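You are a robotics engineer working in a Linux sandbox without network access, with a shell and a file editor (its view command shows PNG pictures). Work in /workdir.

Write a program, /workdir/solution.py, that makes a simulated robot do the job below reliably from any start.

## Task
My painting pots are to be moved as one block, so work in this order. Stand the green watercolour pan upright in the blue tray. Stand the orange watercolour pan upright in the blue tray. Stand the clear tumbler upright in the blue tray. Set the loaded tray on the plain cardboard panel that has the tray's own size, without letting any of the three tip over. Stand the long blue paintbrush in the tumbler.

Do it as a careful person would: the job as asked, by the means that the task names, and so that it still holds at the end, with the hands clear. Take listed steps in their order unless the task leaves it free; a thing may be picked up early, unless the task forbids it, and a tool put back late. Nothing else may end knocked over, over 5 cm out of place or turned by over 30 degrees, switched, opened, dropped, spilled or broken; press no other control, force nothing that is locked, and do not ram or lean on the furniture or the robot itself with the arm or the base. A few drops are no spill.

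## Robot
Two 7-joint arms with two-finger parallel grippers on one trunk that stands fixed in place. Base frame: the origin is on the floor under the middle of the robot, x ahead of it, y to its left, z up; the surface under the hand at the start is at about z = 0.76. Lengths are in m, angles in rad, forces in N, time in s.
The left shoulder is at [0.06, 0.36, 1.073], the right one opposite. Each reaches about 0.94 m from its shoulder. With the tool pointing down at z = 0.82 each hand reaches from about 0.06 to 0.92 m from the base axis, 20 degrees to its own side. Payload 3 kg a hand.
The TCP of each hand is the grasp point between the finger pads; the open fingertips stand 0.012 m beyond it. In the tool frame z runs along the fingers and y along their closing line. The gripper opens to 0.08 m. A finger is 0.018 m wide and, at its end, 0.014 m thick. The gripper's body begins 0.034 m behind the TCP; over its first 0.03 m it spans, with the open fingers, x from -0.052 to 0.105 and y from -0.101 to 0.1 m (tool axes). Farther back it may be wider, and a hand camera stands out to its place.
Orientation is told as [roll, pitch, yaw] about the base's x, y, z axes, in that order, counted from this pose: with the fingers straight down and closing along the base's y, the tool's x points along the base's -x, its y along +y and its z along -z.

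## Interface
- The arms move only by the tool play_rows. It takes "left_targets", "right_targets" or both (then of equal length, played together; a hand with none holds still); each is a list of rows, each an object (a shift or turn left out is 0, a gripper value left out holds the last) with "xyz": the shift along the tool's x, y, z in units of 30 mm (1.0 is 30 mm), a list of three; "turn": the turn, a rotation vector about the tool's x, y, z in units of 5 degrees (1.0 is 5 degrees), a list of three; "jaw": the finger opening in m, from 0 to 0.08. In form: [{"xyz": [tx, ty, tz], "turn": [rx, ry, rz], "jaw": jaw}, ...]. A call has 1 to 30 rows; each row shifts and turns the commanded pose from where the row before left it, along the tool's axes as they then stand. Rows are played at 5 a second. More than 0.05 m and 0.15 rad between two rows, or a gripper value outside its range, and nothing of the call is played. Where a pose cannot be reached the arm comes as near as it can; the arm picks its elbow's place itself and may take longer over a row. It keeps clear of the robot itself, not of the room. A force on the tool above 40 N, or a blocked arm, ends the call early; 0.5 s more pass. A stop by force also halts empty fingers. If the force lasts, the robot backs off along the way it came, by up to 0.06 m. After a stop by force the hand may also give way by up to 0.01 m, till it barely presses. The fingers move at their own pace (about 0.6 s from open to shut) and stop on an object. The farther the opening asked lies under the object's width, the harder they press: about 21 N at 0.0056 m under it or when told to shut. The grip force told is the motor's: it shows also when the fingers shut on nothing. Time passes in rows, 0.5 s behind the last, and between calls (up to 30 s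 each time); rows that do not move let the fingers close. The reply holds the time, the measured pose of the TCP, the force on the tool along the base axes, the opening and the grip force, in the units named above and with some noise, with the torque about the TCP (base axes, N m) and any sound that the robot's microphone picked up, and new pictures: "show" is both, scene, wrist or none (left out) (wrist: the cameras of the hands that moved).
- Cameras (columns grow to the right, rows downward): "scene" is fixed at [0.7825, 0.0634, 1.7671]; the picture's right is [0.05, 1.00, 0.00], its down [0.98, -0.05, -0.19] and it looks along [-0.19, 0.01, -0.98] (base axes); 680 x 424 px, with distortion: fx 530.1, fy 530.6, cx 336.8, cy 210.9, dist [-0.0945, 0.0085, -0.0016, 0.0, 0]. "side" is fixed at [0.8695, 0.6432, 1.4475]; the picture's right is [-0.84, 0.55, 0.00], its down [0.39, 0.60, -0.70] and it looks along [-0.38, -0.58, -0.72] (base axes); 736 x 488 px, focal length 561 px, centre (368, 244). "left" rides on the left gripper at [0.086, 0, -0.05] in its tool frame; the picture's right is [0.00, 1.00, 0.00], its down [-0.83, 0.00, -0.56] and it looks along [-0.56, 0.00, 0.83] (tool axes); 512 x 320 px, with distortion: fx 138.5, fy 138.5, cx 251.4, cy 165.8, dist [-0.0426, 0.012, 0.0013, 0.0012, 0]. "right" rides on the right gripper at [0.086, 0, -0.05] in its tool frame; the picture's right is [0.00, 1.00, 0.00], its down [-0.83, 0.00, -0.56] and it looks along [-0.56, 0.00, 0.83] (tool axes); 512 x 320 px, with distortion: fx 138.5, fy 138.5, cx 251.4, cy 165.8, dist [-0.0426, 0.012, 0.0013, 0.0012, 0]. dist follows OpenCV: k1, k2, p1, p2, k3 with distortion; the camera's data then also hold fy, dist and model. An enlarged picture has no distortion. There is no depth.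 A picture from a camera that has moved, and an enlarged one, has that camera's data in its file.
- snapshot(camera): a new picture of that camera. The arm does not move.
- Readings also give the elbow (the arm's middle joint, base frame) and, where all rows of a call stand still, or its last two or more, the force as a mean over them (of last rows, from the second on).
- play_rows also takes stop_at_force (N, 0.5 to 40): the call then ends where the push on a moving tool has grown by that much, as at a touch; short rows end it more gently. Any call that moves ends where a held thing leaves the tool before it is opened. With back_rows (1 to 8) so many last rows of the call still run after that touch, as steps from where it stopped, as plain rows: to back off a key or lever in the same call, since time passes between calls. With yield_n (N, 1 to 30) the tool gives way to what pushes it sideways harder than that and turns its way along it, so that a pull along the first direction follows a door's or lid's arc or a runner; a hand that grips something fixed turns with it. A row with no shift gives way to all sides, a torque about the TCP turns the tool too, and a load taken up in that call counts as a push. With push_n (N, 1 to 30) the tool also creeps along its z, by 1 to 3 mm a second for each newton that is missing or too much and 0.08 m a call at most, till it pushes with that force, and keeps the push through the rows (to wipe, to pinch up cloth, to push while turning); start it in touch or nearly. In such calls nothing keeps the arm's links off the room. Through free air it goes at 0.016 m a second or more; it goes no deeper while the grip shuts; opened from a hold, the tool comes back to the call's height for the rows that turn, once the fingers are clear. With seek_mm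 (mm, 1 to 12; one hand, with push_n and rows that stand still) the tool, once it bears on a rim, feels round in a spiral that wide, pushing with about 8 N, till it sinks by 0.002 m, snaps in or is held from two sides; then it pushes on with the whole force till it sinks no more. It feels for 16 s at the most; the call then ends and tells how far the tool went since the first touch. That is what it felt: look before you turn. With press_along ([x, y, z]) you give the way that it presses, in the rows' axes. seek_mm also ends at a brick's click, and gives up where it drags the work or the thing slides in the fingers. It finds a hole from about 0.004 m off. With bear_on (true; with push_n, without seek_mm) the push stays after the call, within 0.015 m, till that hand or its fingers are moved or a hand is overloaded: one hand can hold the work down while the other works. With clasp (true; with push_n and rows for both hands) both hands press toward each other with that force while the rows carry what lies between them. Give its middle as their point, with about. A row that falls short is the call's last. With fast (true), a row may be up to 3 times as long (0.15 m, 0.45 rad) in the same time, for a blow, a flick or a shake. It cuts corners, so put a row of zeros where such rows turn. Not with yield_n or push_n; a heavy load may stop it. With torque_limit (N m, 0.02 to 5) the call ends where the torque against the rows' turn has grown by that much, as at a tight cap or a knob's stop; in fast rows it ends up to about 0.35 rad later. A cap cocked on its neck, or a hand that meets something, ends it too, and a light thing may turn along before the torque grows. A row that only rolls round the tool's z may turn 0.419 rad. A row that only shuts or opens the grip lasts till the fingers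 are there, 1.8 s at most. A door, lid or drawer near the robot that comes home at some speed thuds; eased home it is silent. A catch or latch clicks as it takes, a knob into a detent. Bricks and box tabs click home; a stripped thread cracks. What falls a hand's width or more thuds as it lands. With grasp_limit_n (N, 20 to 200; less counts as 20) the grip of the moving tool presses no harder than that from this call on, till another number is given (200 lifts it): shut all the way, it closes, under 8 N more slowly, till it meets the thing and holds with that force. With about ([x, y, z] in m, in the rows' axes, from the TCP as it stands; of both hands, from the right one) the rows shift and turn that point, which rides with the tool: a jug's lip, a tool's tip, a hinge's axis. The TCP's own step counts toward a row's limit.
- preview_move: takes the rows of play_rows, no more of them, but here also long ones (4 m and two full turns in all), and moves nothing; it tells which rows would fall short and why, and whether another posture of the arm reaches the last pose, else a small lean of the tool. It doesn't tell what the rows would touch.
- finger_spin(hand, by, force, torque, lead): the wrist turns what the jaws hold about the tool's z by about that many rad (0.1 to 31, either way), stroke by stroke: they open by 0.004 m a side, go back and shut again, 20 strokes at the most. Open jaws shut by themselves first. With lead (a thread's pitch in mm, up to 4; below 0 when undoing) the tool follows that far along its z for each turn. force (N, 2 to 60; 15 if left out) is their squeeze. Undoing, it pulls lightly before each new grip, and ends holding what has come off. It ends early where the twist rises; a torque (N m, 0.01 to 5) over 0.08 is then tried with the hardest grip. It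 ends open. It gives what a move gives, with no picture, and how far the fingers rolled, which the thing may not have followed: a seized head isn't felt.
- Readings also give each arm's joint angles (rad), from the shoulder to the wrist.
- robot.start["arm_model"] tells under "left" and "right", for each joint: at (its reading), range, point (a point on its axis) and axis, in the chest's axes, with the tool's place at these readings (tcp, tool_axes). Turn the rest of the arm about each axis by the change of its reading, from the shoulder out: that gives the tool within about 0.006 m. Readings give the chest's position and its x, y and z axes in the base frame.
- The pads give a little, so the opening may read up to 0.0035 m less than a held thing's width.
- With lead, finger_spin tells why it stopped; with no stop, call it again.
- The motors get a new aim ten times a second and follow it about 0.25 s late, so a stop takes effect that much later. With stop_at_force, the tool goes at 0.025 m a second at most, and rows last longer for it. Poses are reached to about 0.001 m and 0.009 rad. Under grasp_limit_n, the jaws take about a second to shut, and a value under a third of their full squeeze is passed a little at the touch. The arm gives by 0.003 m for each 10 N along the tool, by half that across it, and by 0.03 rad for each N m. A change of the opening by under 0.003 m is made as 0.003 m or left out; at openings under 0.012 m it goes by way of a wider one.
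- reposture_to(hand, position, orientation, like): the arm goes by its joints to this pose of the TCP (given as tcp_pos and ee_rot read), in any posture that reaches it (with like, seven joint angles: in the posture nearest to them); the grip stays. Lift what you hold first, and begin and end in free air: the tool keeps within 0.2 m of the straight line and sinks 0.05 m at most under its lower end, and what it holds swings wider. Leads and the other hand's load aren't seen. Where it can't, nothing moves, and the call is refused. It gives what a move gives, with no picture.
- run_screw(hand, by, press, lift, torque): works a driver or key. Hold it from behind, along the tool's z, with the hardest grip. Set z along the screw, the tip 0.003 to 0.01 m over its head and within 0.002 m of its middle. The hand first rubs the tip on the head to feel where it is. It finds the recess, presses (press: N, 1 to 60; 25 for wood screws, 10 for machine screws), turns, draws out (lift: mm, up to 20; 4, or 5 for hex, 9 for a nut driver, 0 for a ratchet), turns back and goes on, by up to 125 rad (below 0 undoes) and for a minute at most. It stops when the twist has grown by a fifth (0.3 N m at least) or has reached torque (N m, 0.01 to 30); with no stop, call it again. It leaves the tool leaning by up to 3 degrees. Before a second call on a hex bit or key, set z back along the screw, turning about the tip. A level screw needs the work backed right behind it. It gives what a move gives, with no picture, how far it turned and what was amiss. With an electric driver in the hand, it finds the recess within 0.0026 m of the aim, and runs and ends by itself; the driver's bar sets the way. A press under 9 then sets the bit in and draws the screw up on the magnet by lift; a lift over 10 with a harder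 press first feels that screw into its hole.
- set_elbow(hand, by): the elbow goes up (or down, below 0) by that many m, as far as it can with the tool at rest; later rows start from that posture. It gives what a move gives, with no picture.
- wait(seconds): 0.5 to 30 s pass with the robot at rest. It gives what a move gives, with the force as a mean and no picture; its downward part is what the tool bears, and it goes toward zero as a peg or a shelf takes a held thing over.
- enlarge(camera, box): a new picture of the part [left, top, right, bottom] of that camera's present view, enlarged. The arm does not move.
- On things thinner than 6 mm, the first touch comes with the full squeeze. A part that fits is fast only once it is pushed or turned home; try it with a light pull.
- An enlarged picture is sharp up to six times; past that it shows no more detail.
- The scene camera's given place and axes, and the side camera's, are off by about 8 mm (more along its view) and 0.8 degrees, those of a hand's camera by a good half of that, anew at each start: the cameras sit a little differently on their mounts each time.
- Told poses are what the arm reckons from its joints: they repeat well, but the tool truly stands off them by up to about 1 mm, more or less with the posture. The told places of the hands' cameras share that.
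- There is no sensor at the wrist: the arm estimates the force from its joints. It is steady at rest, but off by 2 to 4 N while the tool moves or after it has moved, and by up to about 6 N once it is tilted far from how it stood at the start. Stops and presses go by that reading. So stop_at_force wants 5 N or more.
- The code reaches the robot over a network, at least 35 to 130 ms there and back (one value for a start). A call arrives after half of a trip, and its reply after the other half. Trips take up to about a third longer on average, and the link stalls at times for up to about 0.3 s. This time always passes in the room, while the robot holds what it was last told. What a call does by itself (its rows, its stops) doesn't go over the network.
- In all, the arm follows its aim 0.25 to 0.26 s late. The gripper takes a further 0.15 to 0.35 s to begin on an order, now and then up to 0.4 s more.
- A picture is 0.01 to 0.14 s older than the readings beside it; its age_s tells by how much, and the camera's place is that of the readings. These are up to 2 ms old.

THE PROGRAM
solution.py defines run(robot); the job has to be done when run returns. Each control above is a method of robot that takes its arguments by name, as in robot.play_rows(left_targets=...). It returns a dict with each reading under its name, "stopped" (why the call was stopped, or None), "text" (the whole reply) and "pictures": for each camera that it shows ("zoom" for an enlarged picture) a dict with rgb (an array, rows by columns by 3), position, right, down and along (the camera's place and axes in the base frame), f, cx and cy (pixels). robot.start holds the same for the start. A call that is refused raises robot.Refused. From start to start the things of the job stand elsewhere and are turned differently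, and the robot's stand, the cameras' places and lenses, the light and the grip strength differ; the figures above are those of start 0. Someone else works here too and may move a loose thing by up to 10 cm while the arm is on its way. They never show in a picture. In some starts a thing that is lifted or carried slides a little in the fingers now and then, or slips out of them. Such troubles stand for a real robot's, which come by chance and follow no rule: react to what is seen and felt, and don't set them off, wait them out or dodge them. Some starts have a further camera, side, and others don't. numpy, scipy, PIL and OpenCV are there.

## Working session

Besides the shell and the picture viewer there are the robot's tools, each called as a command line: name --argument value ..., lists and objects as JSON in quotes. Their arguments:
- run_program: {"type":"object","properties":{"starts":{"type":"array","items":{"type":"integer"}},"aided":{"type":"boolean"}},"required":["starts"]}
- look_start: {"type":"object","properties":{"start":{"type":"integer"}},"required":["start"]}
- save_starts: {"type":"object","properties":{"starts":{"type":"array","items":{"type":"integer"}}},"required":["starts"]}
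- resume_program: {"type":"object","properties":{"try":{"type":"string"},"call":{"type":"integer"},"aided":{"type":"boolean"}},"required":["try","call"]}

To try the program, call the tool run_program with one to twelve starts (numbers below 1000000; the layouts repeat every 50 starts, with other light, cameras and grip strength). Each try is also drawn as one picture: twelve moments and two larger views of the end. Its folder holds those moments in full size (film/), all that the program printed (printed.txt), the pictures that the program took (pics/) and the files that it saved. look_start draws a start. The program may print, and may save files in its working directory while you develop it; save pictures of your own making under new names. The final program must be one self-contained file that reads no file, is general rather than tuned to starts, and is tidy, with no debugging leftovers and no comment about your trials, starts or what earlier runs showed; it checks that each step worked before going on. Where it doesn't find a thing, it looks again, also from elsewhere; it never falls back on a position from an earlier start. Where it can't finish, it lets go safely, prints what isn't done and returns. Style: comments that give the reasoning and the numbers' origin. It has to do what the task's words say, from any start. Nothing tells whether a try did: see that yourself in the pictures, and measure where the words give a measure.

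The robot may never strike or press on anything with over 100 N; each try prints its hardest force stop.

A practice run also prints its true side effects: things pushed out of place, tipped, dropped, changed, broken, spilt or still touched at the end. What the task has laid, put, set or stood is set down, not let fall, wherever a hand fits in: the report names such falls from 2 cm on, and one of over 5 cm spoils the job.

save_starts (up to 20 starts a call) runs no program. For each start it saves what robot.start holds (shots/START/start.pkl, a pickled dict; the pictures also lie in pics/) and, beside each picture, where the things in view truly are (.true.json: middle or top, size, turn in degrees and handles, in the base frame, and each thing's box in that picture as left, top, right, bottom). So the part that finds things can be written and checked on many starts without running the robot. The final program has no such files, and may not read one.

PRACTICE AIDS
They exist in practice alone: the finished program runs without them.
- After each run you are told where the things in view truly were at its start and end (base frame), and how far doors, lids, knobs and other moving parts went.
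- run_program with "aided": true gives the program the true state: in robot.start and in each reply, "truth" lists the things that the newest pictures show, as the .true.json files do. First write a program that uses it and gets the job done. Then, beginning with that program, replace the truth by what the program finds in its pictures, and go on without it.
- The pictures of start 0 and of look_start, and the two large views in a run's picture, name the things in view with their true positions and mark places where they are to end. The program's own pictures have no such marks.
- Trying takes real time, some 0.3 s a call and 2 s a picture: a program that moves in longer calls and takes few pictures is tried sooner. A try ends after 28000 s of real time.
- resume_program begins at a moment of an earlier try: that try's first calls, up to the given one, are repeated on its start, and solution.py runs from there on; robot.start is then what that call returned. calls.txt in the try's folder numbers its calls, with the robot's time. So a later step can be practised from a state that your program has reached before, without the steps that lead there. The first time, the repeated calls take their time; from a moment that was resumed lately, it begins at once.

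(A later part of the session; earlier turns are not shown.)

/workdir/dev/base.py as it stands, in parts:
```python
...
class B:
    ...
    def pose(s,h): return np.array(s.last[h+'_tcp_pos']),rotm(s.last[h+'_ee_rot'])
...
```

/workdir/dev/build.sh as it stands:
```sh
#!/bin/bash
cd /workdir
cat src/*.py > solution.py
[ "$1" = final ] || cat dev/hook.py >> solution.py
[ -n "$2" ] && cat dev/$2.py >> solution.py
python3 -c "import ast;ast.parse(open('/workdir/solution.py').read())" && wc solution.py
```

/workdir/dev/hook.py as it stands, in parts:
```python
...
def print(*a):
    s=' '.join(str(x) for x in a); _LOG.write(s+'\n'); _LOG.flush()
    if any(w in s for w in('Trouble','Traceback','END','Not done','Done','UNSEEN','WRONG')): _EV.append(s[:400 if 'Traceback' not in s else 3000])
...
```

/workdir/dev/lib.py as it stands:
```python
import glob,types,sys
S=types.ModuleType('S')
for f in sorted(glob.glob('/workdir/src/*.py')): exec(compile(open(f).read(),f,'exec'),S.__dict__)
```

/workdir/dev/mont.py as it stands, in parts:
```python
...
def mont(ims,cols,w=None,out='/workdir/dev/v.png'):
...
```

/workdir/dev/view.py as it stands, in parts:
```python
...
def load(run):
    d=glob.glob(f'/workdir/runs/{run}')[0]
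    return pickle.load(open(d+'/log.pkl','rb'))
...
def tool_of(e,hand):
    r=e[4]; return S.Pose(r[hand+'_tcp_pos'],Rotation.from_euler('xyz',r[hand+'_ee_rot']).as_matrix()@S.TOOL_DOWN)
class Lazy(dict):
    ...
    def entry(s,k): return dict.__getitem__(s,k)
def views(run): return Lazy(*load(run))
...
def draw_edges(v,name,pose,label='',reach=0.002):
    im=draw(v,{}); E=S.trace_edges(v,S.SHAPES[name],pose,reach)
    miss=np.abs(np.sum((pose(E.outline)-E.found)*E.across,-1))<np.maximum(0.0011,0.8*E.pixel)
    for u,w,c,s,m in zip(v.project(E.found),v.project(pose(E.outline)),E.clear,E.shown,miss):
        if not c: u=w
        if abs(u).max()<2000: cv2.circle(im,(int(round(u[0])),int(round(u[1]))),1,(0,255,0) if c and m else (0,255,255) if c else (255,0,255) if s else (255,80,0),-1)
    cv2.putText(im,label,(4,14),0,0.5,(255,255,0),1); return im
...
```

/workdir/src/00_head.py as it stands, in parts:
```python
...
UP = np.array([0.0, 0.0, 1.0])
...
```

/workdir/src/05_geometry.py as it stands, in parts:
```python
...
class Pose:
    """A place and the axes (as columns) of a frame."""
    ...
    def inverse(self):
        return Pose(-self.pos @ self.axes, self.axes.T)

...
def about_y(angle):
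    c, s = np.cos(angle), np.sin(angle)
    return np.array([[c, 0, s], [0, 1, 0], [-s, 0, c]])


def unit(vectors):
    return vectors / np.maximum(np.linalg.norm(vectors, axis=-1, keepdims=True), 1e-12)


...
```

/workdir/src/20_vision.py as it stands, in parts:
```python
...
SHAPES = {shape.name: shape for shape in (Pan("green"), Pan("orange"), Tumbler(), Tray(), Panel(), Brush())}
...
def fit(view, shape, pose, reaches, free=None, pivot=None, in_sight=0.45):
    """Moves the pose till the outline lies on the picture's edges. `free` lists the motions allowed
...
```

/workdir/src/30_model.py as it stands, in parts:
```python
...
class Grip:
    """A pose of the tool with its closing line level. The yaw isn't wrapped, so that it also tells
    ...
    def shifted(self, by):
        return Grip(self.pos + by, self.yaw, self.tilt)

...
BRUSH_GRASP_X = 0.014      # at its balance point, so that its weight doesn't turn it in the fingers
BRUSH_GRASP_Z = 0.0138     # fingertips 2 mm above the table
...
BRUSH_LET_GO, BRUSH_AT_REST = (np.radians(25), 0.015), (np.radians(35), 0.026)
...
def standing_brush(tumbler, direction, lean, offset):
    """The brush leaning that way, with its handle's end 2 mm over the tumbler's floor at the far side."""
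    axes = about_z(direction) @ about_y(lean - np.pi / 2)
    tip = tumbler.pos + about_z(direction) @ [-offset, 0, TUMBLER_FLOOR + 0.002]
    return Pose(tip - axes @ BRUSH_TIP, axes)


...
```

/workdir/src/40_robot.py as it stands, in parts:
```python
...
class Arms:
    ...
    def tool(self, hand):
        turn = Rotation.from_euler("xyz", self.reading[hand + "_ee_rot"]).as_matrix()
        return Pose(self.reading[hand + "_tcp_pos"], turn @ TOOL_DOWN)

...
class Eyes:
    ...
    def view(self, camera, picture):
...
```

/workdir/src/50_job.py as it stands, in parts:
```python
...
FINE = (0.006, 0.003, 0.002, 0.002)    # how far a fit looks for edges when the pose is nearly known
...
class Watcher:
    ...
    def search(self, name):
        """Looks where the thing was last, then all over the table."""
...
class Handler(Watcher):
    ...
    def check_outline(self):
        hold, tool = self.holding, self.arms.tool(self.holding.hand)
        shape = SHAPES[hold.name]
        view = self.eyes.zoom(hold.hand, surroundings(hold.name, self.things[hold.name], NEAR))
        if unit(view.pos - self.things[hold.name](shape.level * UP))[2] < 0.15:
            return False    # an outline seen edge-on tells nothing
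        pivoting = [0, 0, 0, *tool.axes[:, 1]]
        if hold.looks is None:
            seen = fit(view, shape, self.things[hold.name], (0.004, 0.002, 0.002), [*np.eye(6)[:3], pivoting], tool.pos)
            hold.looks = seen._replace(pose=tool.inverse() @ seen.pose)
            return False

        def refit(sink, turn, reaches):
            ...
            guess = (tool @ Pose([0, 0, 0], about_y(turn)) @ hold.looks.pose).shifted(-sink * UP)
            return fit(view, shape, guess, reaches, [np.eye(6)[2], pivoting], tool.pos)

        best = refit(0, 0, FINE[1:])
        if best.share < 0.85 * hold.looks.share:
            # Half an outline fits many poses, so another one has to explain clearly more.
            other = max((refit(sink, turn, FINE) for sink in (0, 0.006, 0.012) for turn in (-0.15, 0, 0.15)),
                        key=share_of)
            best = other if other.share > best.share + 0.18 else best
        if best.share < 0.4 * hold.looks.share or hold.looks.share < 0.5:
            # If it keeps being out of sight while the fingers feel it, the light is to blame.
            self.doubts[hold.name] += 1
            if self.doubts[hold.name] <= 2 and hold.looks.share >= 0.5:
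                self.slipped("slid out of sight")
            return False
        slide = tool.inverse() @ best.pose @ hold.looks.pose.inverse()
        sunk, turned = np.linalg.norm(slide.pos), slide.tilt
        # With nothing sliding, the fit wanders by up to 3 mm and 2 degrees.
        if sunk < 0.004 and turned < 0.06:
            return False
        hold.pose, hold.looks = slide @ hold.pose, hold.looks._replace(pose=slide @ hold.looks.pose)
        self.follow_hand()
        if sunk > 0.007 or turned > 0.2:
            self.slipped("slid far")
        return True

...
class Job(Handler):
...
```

```bash
cd /workdir; python - <<'E'
import glob,re,numpy as np,collections
c=collections.Counter(); N=0
for f in sorted(glob.glob('runs/*/dev.txt')):
    N+=1; took=set(); step=''
    for l in open(f):
        if l.startswith('Now'): step=l[4:30].strip()
        m=re.search(r'held ([a-z ]+):',l)
        if m: took.add(m.group(1))
        m=re.search(r'\[(\d+)\] truth ([a-z ]+): (\[.*?\]) (\S+) -> (\[.*?\]) (\S+)',l)
        if m and m.group(2) not in took and 'tray' not in took|{m.group(2)}-{'tray'} or (m and m.group(2) in('panel','brush') and m.group(2) not in took):
            a,b=eval(m.group(3)),eval(m.group(5)); d=np.linalg.norm(np.subtract(a,b))
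            if d>0.012: print(f[5:18],m.group(1),m.group(2),round(d,3),m.group(4),m.group(6),step); c[m.group(2)]+=1
print(N,c)
E
```

```text
010_start10/d 67 tumbler 0.066 -103.0 -106.0 standing the tumbler in th
010_start4/de 43 orange pan 0.081 -96.0 -90.0 standing the orange pan in
010_start5/de 42 orange pan 0.064 95.0 99.0 standing the orange pan in
010_start6/de 51 orange pan 0.058 93.0 104.0 standing the orange pan in
010_start7/de 25 green pan 0.053 101.0 95.0 standing the green pan in
010_start8/de 21 green pan 0.075 -177.0 -173.0 standing the green pan in
011_start2/de 48 orange pan 0.091 10.0 15.0 standing the orange pan in
012_start2/de 42 orange pan 0.072 10.0 0.0 standing the orange pan in
012_start9/de 42 orange pan 0.096 92.0 90.0 standing the orange pan in
013_start0/de 25 green pan 0.055 -90.0 -84.0 standing the green pan in
013_start18/d 135 brush 0.037 107.0 61.0 standing the brush in the
013_start20/d 22 green pan 0.066 8.0 -6.0 standing the green pan in
013_start27/d 67 tumbler 0.067 -178.0 -179.0 standing the tumbler in th
013_start28/d 46 orange pan 0.092 -88.0 -93.0 standing the orange pan in
013_start28/d 150 brush 0.131 79.0 -90.0 standing the brush in the
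014_start12/d 170 brush 0.037 94.0 120.0 standing the brush in the
014_start15/d 44 orange pan 0.068 2.0 -21.0 standing the orange pan in
014_start16/d 65 tumbler 0.076 51.0 48.0 standing the tumbler in th
014_start16/d 140 brush 0.023 84.0 -60.0 standing the brush in the
014_start18/d 136 brush 0.036 107.0 120.0 standing the brush in the
014_start22/d 66 tumbler 0.088 24.0 26.0 standing the tumbler in th
014_start25/d 23 green pan 0.065 -171.0 -170.0 standing the green pan in
015_start52/d 45 orange pan 0.082 10.0 10.0 
015_start53/d 77 tray 0.025 20.0 25.0 
015_start54/d 68 tumbler 0.072 39.0 38.0 
015_start59/d 23 green pan 0.085 -93.0 -114.0 
015_start59/d 87 tray 0.045 124.0 113.0 
015_start60/d 57 brush 0.03 13.0 33.0 
015_start64/d 71 tumbler 0.098 108.0 104.0 
015_start65/d 65 tumbler 0.086 -119.0 -125.0 
016_start66/d 82 tray 0.021 109.0 112.0 
016_start67/d 35 tray 0.015 91.0 90.0 
016_start68/d 92 tray 0.017 -76.0 -80.0 
016_start69/d 61 tray 0.019 -87.0 -85.0 
016_start69/d 89 tray 0.019 -85.0 -83.0 
016_start72/d 26 green pan 0.099 -90.0 -89.0 
016_start74/d 23 green pan 0.09 -7.0 -6.0 
016_start75/d 23 green pan 0.071 -171.0 -175.0 
016_start75/d 134 tray 0.027 -172.0 -157.0 
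016_start76/d 66 tray 0.018 4.0 5.0 
017_start104/ 131 brush 0.079 -90.0 -84.0 standing the brush in the
017_start105/ 44 orange pan 0.092 95.0 100.0 standing the orange pan in
017_start107/ 120 brush 0.082 -63.0 -59.0 standing the brush in the
017_start108/ 119 brush 0.09 -90.0 -93.0 standing the brush in the
017_start109/ 30 tray 0.142 124.0 108.0 standing the green pan in
018_start112/ 71 orange pan 0.099 83.0 81.0 standing the orange pan in
018_start112/ 179 brush 0.079 94.0 120.0 standing the brush in the
018_start116/ 50 orange pan 0.085 96.0 91.0 standing the orange pan in
018_start116/ 155 brush 0.023 84.0 -60.0 standing the brush in the
018_start118/ 186 brush 0.036 107.0 120.0 standing the brush in the
018_start120/ 23 green pan 0.084 8.0 6.0 standing the green pan in
018_start121/ 24 green pan 0.07 -96.0 -90.0 standing the green pan in
019_start126/ 81 tumbler 0.065 153.0 153.0 standing the tumbler in th
019_start128/ 151 brush 0.129 79.0 -90.0 standing the brush in the
019_start150/ 147 panel 0.03 46.0 53.0 setting the tray on the pa
019_start151/ 71 tumbler 0.052 45.0 48.0 standing the tumbler in th
019_start152/ 126 brush 0.074 -68.0 -68.0 standing the brush in the
019_start153/ 23 green pan 0.094 1.0 0.0 standing the green pan in
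021_start157/ 48 orange pan 0.054 -90.0 -93.0 standing the orange pan in
021_start161/ 131 brush 0.085 11.0 31.0 standing the brush in the
021_start168/ 23 green pan 0.068 -94.0 -90.0 standing the green pan in
021_start168/ 152 brush 0.035 107.0 120.0 standing the brush in the
022_start177/ 67 orange pan 0.055 180.0 -174.0 standing the orange pan in
128 Counter({'brush': 16, 'orange pan': 14, 'green pan': 13, 'tray': 10, 'tumbler': 9, 'panel': 1})
```

```bash
cd /workdir; cp -r src bak/src_2200; awk 'length>116 {print FILENAME":"FNR": "length}' src/*.py | wc -l; awk 'length>120 {print FILENAME":"FNR": "$0}' src/*.py; python -m pyflakes --version 2>&1 | head -1; python - <<'E'
import ast,glob,collections
src=''.join(open(f).read() for f in sorted(glob.glob('/workdir/src/*.py')))
t=ast.parse(src); loads=collections.Counter(); defs=set()
for n in ast.walk(t):
    if isinstance(n,ast.Name):
        if isinstance(n.ctx,ast.Load): loads[n.id]+=1
        else: defs.add(n.id)
    elif isinstance(n,ast.Attribute):
        if isinstance(n.ctx,ast.Load): loads[n.attr]+=1
        else: defs.add(n.attr)
    elif isinstance(n,(ast.FunctionDef,ast.ClassDef)): defs.add(n.name)
print([d for d in defs if not loads[d]])
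for f in ast.walk(t):
    if isinstance(f,ast.FunctionDef):
        L={n.id for n in ast.walk(f) if isinstance(n,ast.Name) and isinstance(n.ctx,ast.Load)}
        D={n.id for n in ast.walk(f) if isinstance(n,ast.Name) and isinstance(n.ctx,ast.Store)}|{a.arg for a in f.args.args}
        u=D-L-{'_','self','cls'}
        if u: print(f.name,u)
E
```

```text
13
src/30_model.py:274:         return [(4 * abs(tilt), Grip(pose([BRUSH_GRASP_X, 0, BRUSH_GRASP_Z + 0.008 * abs(tilt)]), pose.yaw + turn, tilt))
src/30_model.py:279:     balance = np.average([pose.inverse()(things[each].pos)[0] for each in load], weights=[weights[each] for each in load])
src/50_job.py:521:         poses = [standing_brush(tumbler, direction + turn, *BRUSH_AT_REST) for turn in np.radians(np.arange(-90, 91, 4))]
python3.13: No module named pyflakes
['_', '__call__', '__matmul__']
outline {'eye'}
outline {'eye'}
has_colour {'pose', 'view'}
outline {'eye'}
```

```bash
cd /workdir; grep -H " take " runs/0{17,18,19,20,21,22}*/dev.txt | python3 -c "
import sys,re,collections
c=collections.Counter()
for l in sys.stdin:
    m=re.search(r'start(\d+).*take (.*?) (left|right) cost (\S+) yaw \S+?,(\S+?)->\S+?,(\S+)',l)
    c[(m[2],m[5].replace('-0.00','0.00'))]+=1
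    if m[5] not in('0.00','-0.00','0.42'): print(m[1],m[2],m[3],m[4],m[5],m[6])
print(c)"; grep -h "^Trouble" runs/0{17,18,19,20,21,22}*/dev.txt | cut -c1-60 | sort | uniq -c | sort -rn; ls -d runs/0{17,18,19,20,21,22}* | wc -l
```

```text
100 tumbler left 3.5 -0.30 -0.30
105 tumbler right 3.9 -0.30 -0.30
109 green pan left 6.3 0.30 0.30
119 tumbler left 3.4 -0.30 -0.30
121 tumbler left 4.2 -0.30 -0.30
121 brush right 2.4 0.30 0.30
150 tumbler left 3.4 -0.30 -0.30
151 tumbler left 4.6 -0.30 -0.30
155 tumbler right 4.6 -0.30 -0.30
165 tray right 1.6 0.30 0.30
150 tumbler left 3.5 -0.30 -0.30
159 tumbler left 3.5 -0.30 -0.30
169 tumbler left 3.4 -0.30 -0.30
171 tumbler left 4.2 -0.30 -0.30
Counter({('tray', '0.42'): 72, ('brush', '0.00'): 67, ('orange pan', '0.00'): 65, ('green pan', '0.00'): 64, ('tumbler', '0.00'): 50, ('tray', '0.00'): 25, ('tumbler', '-0.30'): 11, ('green pan', '0.30'): 1, ('brush', '0.30'): 1, ('tray', '0.30'): 1})
      7 Trouble (small slide noted) tray
      5 Trouble: the tumbler met something on its way down
      5 Trouble: the orange pan met something on its way down
      4 Trouble: the tumbler has left the fingers
      4 Trouble: the tray has slid far
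      4 Trouble: the green pan has left the fingers
      2 Trouble: the tumbler isn't where it should be
      2 Trouble: the green pan has slid far
      2 Trouble: the brush has slid
      1 Trouble: the tumbler has slid out of sight
      1 Trouble: the right hand didn't get where it was sent (stoppe
      1 Trouble: the orange pan isn't where it should be
      1 Trouble: the orange pan has slid far
      1 Trouble: the orange pan has left the fingers
      1 Trouble: the left hand didn't get where it was sent (stopped
      1 Trouble: the brush has left the fingers
      1 Trouble (small slide noted) tumbler
      1 Trouble (small slide noted) orange pan
64
```

```bash
cd /workdir; cat > dev/t26.py <<'E'
import sys,glob,os; sys.path.insert(0,'/workdir/dev')
from view import *
sh=S.SHAPES['tumbler']; ims=[]
for run in '017_start100 017_start105 018_start119 018_start121 019_start150 019_start151 019_start155 021_start150 021_start159 021_start169 021_start171'.split():
    V=views(run); seen={s[0] for s in pickle.load(open(f'/workdir/runs/{run}/sights.pkl','rb'))}; out=[]
    for n in list(V.keys()):
        e=V.entry(n); h=e[5].get('holding')
        if not h or h[0]!='tumbler' or n in seen: continue
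        v,e=V[n]; tool=tool_of(e,h[1]); pose=S.Pose(*e[5]['things']['tumbler']); t=e[3]['tumbler']
        true=t['centre'][2]-pose(0.0425*S.UP)[2]
        piv=[0,0,0,*tool.axes[:,1]]
        fs=[S.fit(v,sh,pose.shifted(-s*S.UP),S.FINE,[np.eye(6)[2],piv],tool.pos) for s in (0,0.008,0.016,0.024,0.032)]
        out.append(f"{n}:true{true*1000:.0f}/{t['tilt']} "+' '.join(f"{(f.pose.pos[2]-pose.pos[2])*1000:.0f}/{np.degrees(f.pose.tilt):.0f}({f.share:.1f})" for f in fs if f.share>0.3))
        if len(out)==2: ims.append(draw_edges(v,'tumbler',fs[0].pose,f'{run}:{n}'))
    print(run[-3:],*out,sep=' | ')
mont(ims[:6],3,512)
E
python dev/t26.py
```

```text
100 | 71:true0/0 1/2(0.8) -12/5(0.5) -17/2(0.5) -20/2(0.4) | 73:true0/1 1/2(0.9) -17/7(0.4) -25/1(0.4) | 75:true-1/1 1/2(0.9) -17/3(0.4) -28/3(0.3)
105 | 97:true-0/0 1/3(0.9) -12/6(0.4) -14/4(0.3) -28/3(0.3) | 99:true-0/1 1/3(0.9) -24/4(0.4) -28/4(0.4) | 102:true-0/1 0/3(0.8) -9/6(0.4) -16/8(0.4) -23/2(0.4) -28/2(0.4)
119 | 79:true-0/0 -1/0(0.9) -6/4(0.4) -13/6(0.4) | 83:true-0/1 -0/0(0.9) -3/10(0.5) -17/7(0.4) | 87:true-1/1 -0/0(0.9) -3/10(0.5) -14/8(0.4) -29/12(0.4) | 89:true-1/0 0/0(1.0) -5/4(0.4) -16/4(0.3)
121 | 83:true-2/0 -1/2(0.9) -4/7(0.5) -15/6(0.3) | 85:true-1/0 -1/1(0.9) -4/9(0.6) -14/5(0.5) -21/2(0.3) -27/0(0.4) | 87:true-1/0 -1/2(0.9) -4/6(0.6) -14/5(0.4) -26/10(0.4) | 89:true-1/0 -2/2(0.9) -5/7(0.5) -13/5(0.3) -21/2(0.3)
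150 | 73:true-1/0 -0/1(0.8) -6/3(0.3) -16/3(0.4) | 76:true-1/0 -0/1(0.9) -3/12(0.5) -17/8(0.4) -33/9(0.3) | 79:true-0/0 -0/1(0.9) -3/11(0.5) -16/9(0.4) -23/2(0.3) | 82:true-1/0 0/1(0.8) -16/4(0.4)
151 | 83:true0/0 -1/2(0.9) -8/4(0.4) -14/2(0.4) -35/9(0.4) | 87:true-0/0 -1/2(0.9) -4/9(0.5) -18/3(0.4) -25/0(0.4) -22/15(0.3) | 89:true-0/1 -1/1(0.9) -4/7(0.6) -14/5(0.3) -22/18(0.5) -27/7(0.3) | 91:true-0/0 -1/1(0.9) -7/0(0.3) -14/2(0.3) -27/3(0.3)
155 | 77:true-0/0 -1/3(0.9) -5/5(0.6) -15/3(0.3) -26/1(0.3) | 79:true-0/0 -1/3(1.0) -5/6(0.6) -19/4(0.4) -23/4(0.5) | 83:true-0/0 -2/3(0.9) -3/0(0.8) -16/1(0.4) -23/9(0.5) | 86:true-0/0 -1/4(1.0) -4/3(0.6) -17/2(0.4) -25/4(0.5)
150 | 93:true1/0 1/2(0.9) -10/5(0.4) -16/3(0.4) -22/7(0.3) | 95:true-31/0 -14/1(0.4) -17/8(0.5) -25/9(0.5) -30/1(0.8) | 111:true-0/0 1/2(1.0) -17/1(0.4) | 113:true-0/1 1/2(1.0) -2/14(0.5) -17/6(0.4) | 115:true0/0 1/2(1.0) -21/4(0.4) -30/5(0.3) | 117:true0/1 1/1(0.9) -15/2(0.3) -20/1(0.4) -32/0(0.3)
159 | 73:true-1/0 -2/3(0.9) -5/5(0.6) | 75:true-0/1 -3/2(0.9) -6/6(0.7) -16/7(0.4) -21/8(0.3) -32/16(0.6) | 78:true-0/0 -2/3(0.9) -2/3(0.9) -14/4(0.3) | 80:true-0/0 -2/3(1.0) -2/4(1.0)
169 | 71:true-0/0 1/3(0.9) -14/7(0.3) | 73:true0/0 1/3(0.9) | 76:true1/0 1/3(0.8) -2/14(0.6) -15/7(0.4) -31/14(0.3) | 79:true1/0 1/2(0.9) -17/3(0.4) -31/2(0.3)
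171 | 72:true1/0 -1/4(1.0) -3/1(0.6) -15/1(0.3) | 74:true0/1 -1/5(0.9) -3/0(0.7) -15/8(0.4) -27/6(0.4) | 76:true1/1 -1/4(0.9) -3/0(0.6) -17/3(0.3) | 78:true0/0 -2/4(0.9) -4/1(0.6) -27/5(0.4) -32/7(0.4)
```

View /workdir/dev/v.png

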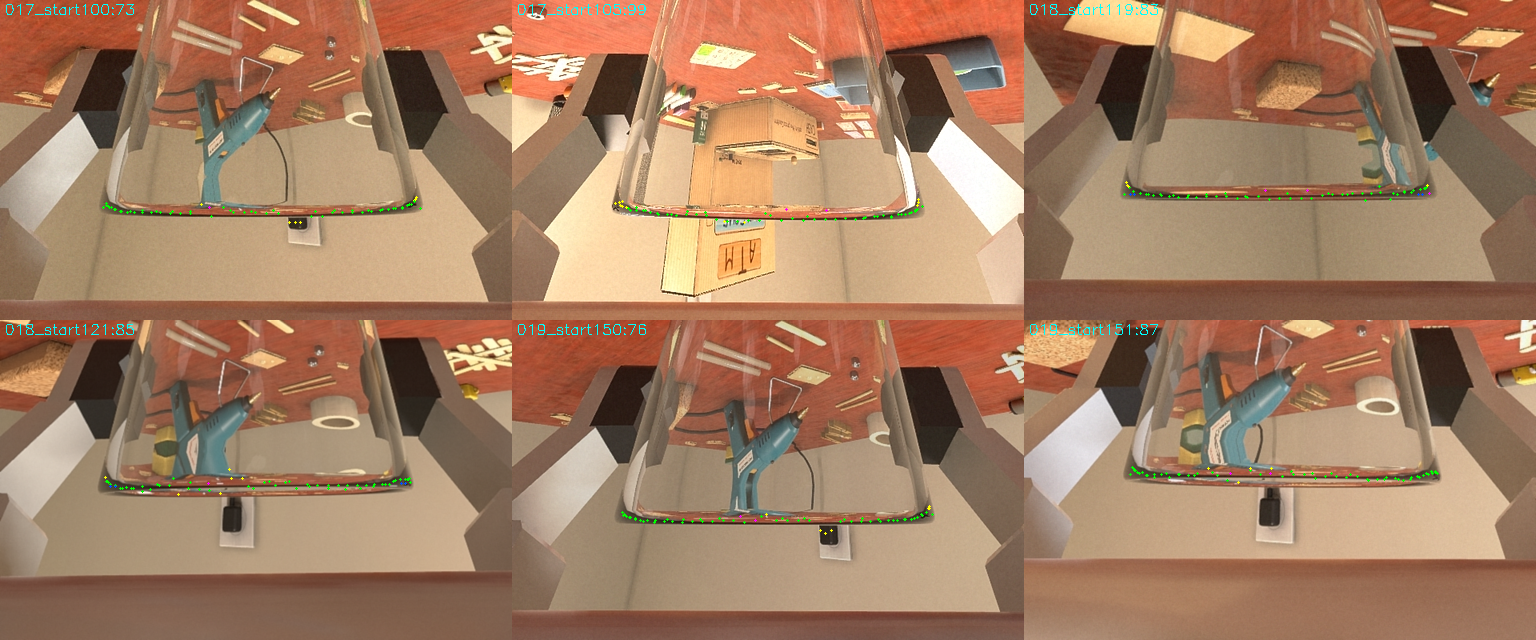

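```bash
cd /workdir; python - <<'E'
p='src/50_job.py'; s=open(p).read()
old=s[s.index("        if unit(view.pos - self.things[hold.name](shape.level * UP))[2] < 0.15:"):s.index("            best = other if other.share")]
new='''        # Between flat pads a thing can only sink and turn about the closing line.
        free = [np.eye(6)[2], [0, 0, 0, *tool.axes[:, 1]]]
        if hold.looks is None:
            # The first fit also takes up my error sideways, unless the outline is seen edge-on.
            if unit(view.pos - self.things[hold.name](shape.level * UP))[2] > 0.15:
                free += list(np.eye(6)[:2])
            seen = fit(view, shape, self.things[hold.name], (0.004, 0.002, 0.002), free, tool.pos)
            hold.looks = seen._replace(pose=tool.inverse() @ seen.pose)
            return False

        def refit(sink, turn, reaches):
            guess = (tool @ Pose([0, 0, 0], about_y(turn)) @ hold.looks.pose).shifted(-sink * UP)
            return fit(view, shape, guess, reaches, free, tool.pos)

        best = refit(0, 0, FINE[1:])
        if best.share < 0.85 * hold.looks.share:
            # It may have sunk as far as the fingers reach down it. Half an outline fits many poses,
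            # so another one has to explain clearly more.
            sinks = np.arange(0, 0.031 if hold.name == "tumbler" else 0.013, 0.006)
            other = max((refit(sink, turn, FINE) for sink in sinks for turn in (-0.15, 0, 0.15)), key=share_of)
'''
s=s.replace(old,new); open(p,'w').write(s)
E
cat > dev/t27.py <<'E'
import sys,glob,os,types,collections; sys.path.insert(0,'/workdir/dev')
from view import *
for d in sorted(sum((glob.glob('/workdir/runs/'+p) for p in sys.argv[1:]),[])):
    run=os.path.basename(d); V=views(run); seen={s[0] for s in pickle.load(open(d+'/sights.pkl','rb'))}; out=[]; last=-99; job=None
    for n in list(V.keys()):
        e=V.entry(n); h=e[5].get('holding')
        if not h: job=None
        if not h or h[0]!='tumbler' or n in seen: continue
        v,e=V[n]; tool=tool_of(e,h[1]); t=e[3]['tumbler']
        if job is None:
            job=S.Job.__new__(S.Job); job.doubts=collections.Counter(); job.things={}
            job.holding=types.SimpleNamespace(name='tumbler',hand=h[1],pose=S.Pose(h[2],h[3]),looks=None,loose=False)
        job.arms=types.SimpleNamespace(tool=lambda h:tool); job.eyes=types.SimpleNamespace(zoom=lambda *a:v)
        job.things={'tumbler':tool@job.holding.pose}
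        try: r=job.check_outline()
        except S.Trouble as tr: r=str(tr)[16:]
        err=(t['centre'][2]-job.things['tumbler'](0.0425*S.UP)[2])*1000
        if r or abs(err)>3: out.append(f"{n}:{r} err {err:.0f} tilt {t['tilt']}")
    if out: print(run,*out,sep=' | ')
E
python dev/t27.py '017*' '018*' '019*' & python dev/t27.py '020*' '021*' '022*' > /tmp/b.txt; wait; cat /tmp/b.txt
```

```text
017_start109 | 98:slid far err -3 tilt 1
021_start150 | 95:slid far err 0 tilt 0
```

```bash
cd /workdir; python - <<'E'
def rep(p,pairs):
    s=open(p).read()
    for a,b in pairs:
        assert s.count(a)==1,(p,a)
        s=s.replace(a,b)
    open(p,'w').write(s)
rep('src/30_model.py',[
('''        return [(4 * abs(tilt), Grip(pose([BRUSH_GRASP_X, 0, BRUSH_GRASP_Z + 0.008 * abs(tilt)]), pose.yaw + turn, tilt))
                for turn in (np.pi, 0.0) for tilt in tilts]
''','''        # A tilted finger dips one corner, by nearly its half width for each rad.
        middle = pose([BRUSH_GRASP_X, 0, BRUSH_GRASP_Z])
        return [(4 * abs(tilt), Grip(middle + 0.008 * abs(tilt) * UP, pose.yaw + turn, tilt))
                for turn in (np.pi, 0.0) for tilt in tilts]
'''),
('''    balance = np.average([pose.inverse()(things[each].pos)[0] for each in load], weights=[weights[each] for each in load])
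''','''    places = [pose.inverse()(things[each].pos)[0] for each in load]
    balance = np.average(places, weights=[weights[each] for each in load])
'''),
])
rep('src/50_job.py',[
('''        poses = [standing_brush(tumbler, direction + turn, *BRUSH_AT_REST) for turn in np.radians(np.arange(-90, 91, 4))]
''','''        turns = np.radians(np.arange(-90, 91, 4))
        poses = [standing_brush(tumbler, direction + turn, *BRUSH_AT_REST) for turn in turns]
'''),
('''        # With nothing sliding, the fit wanders by up to 3 mm and 2 degrees.
''','''        # The fit itself is good to about 3 mm and 2 degrees.
'''),
])
E
dev/build.sh dev; awk 'length>120' src/*.py | wc -l
```

```text
 1933 11951 98797 solution.py
0
```

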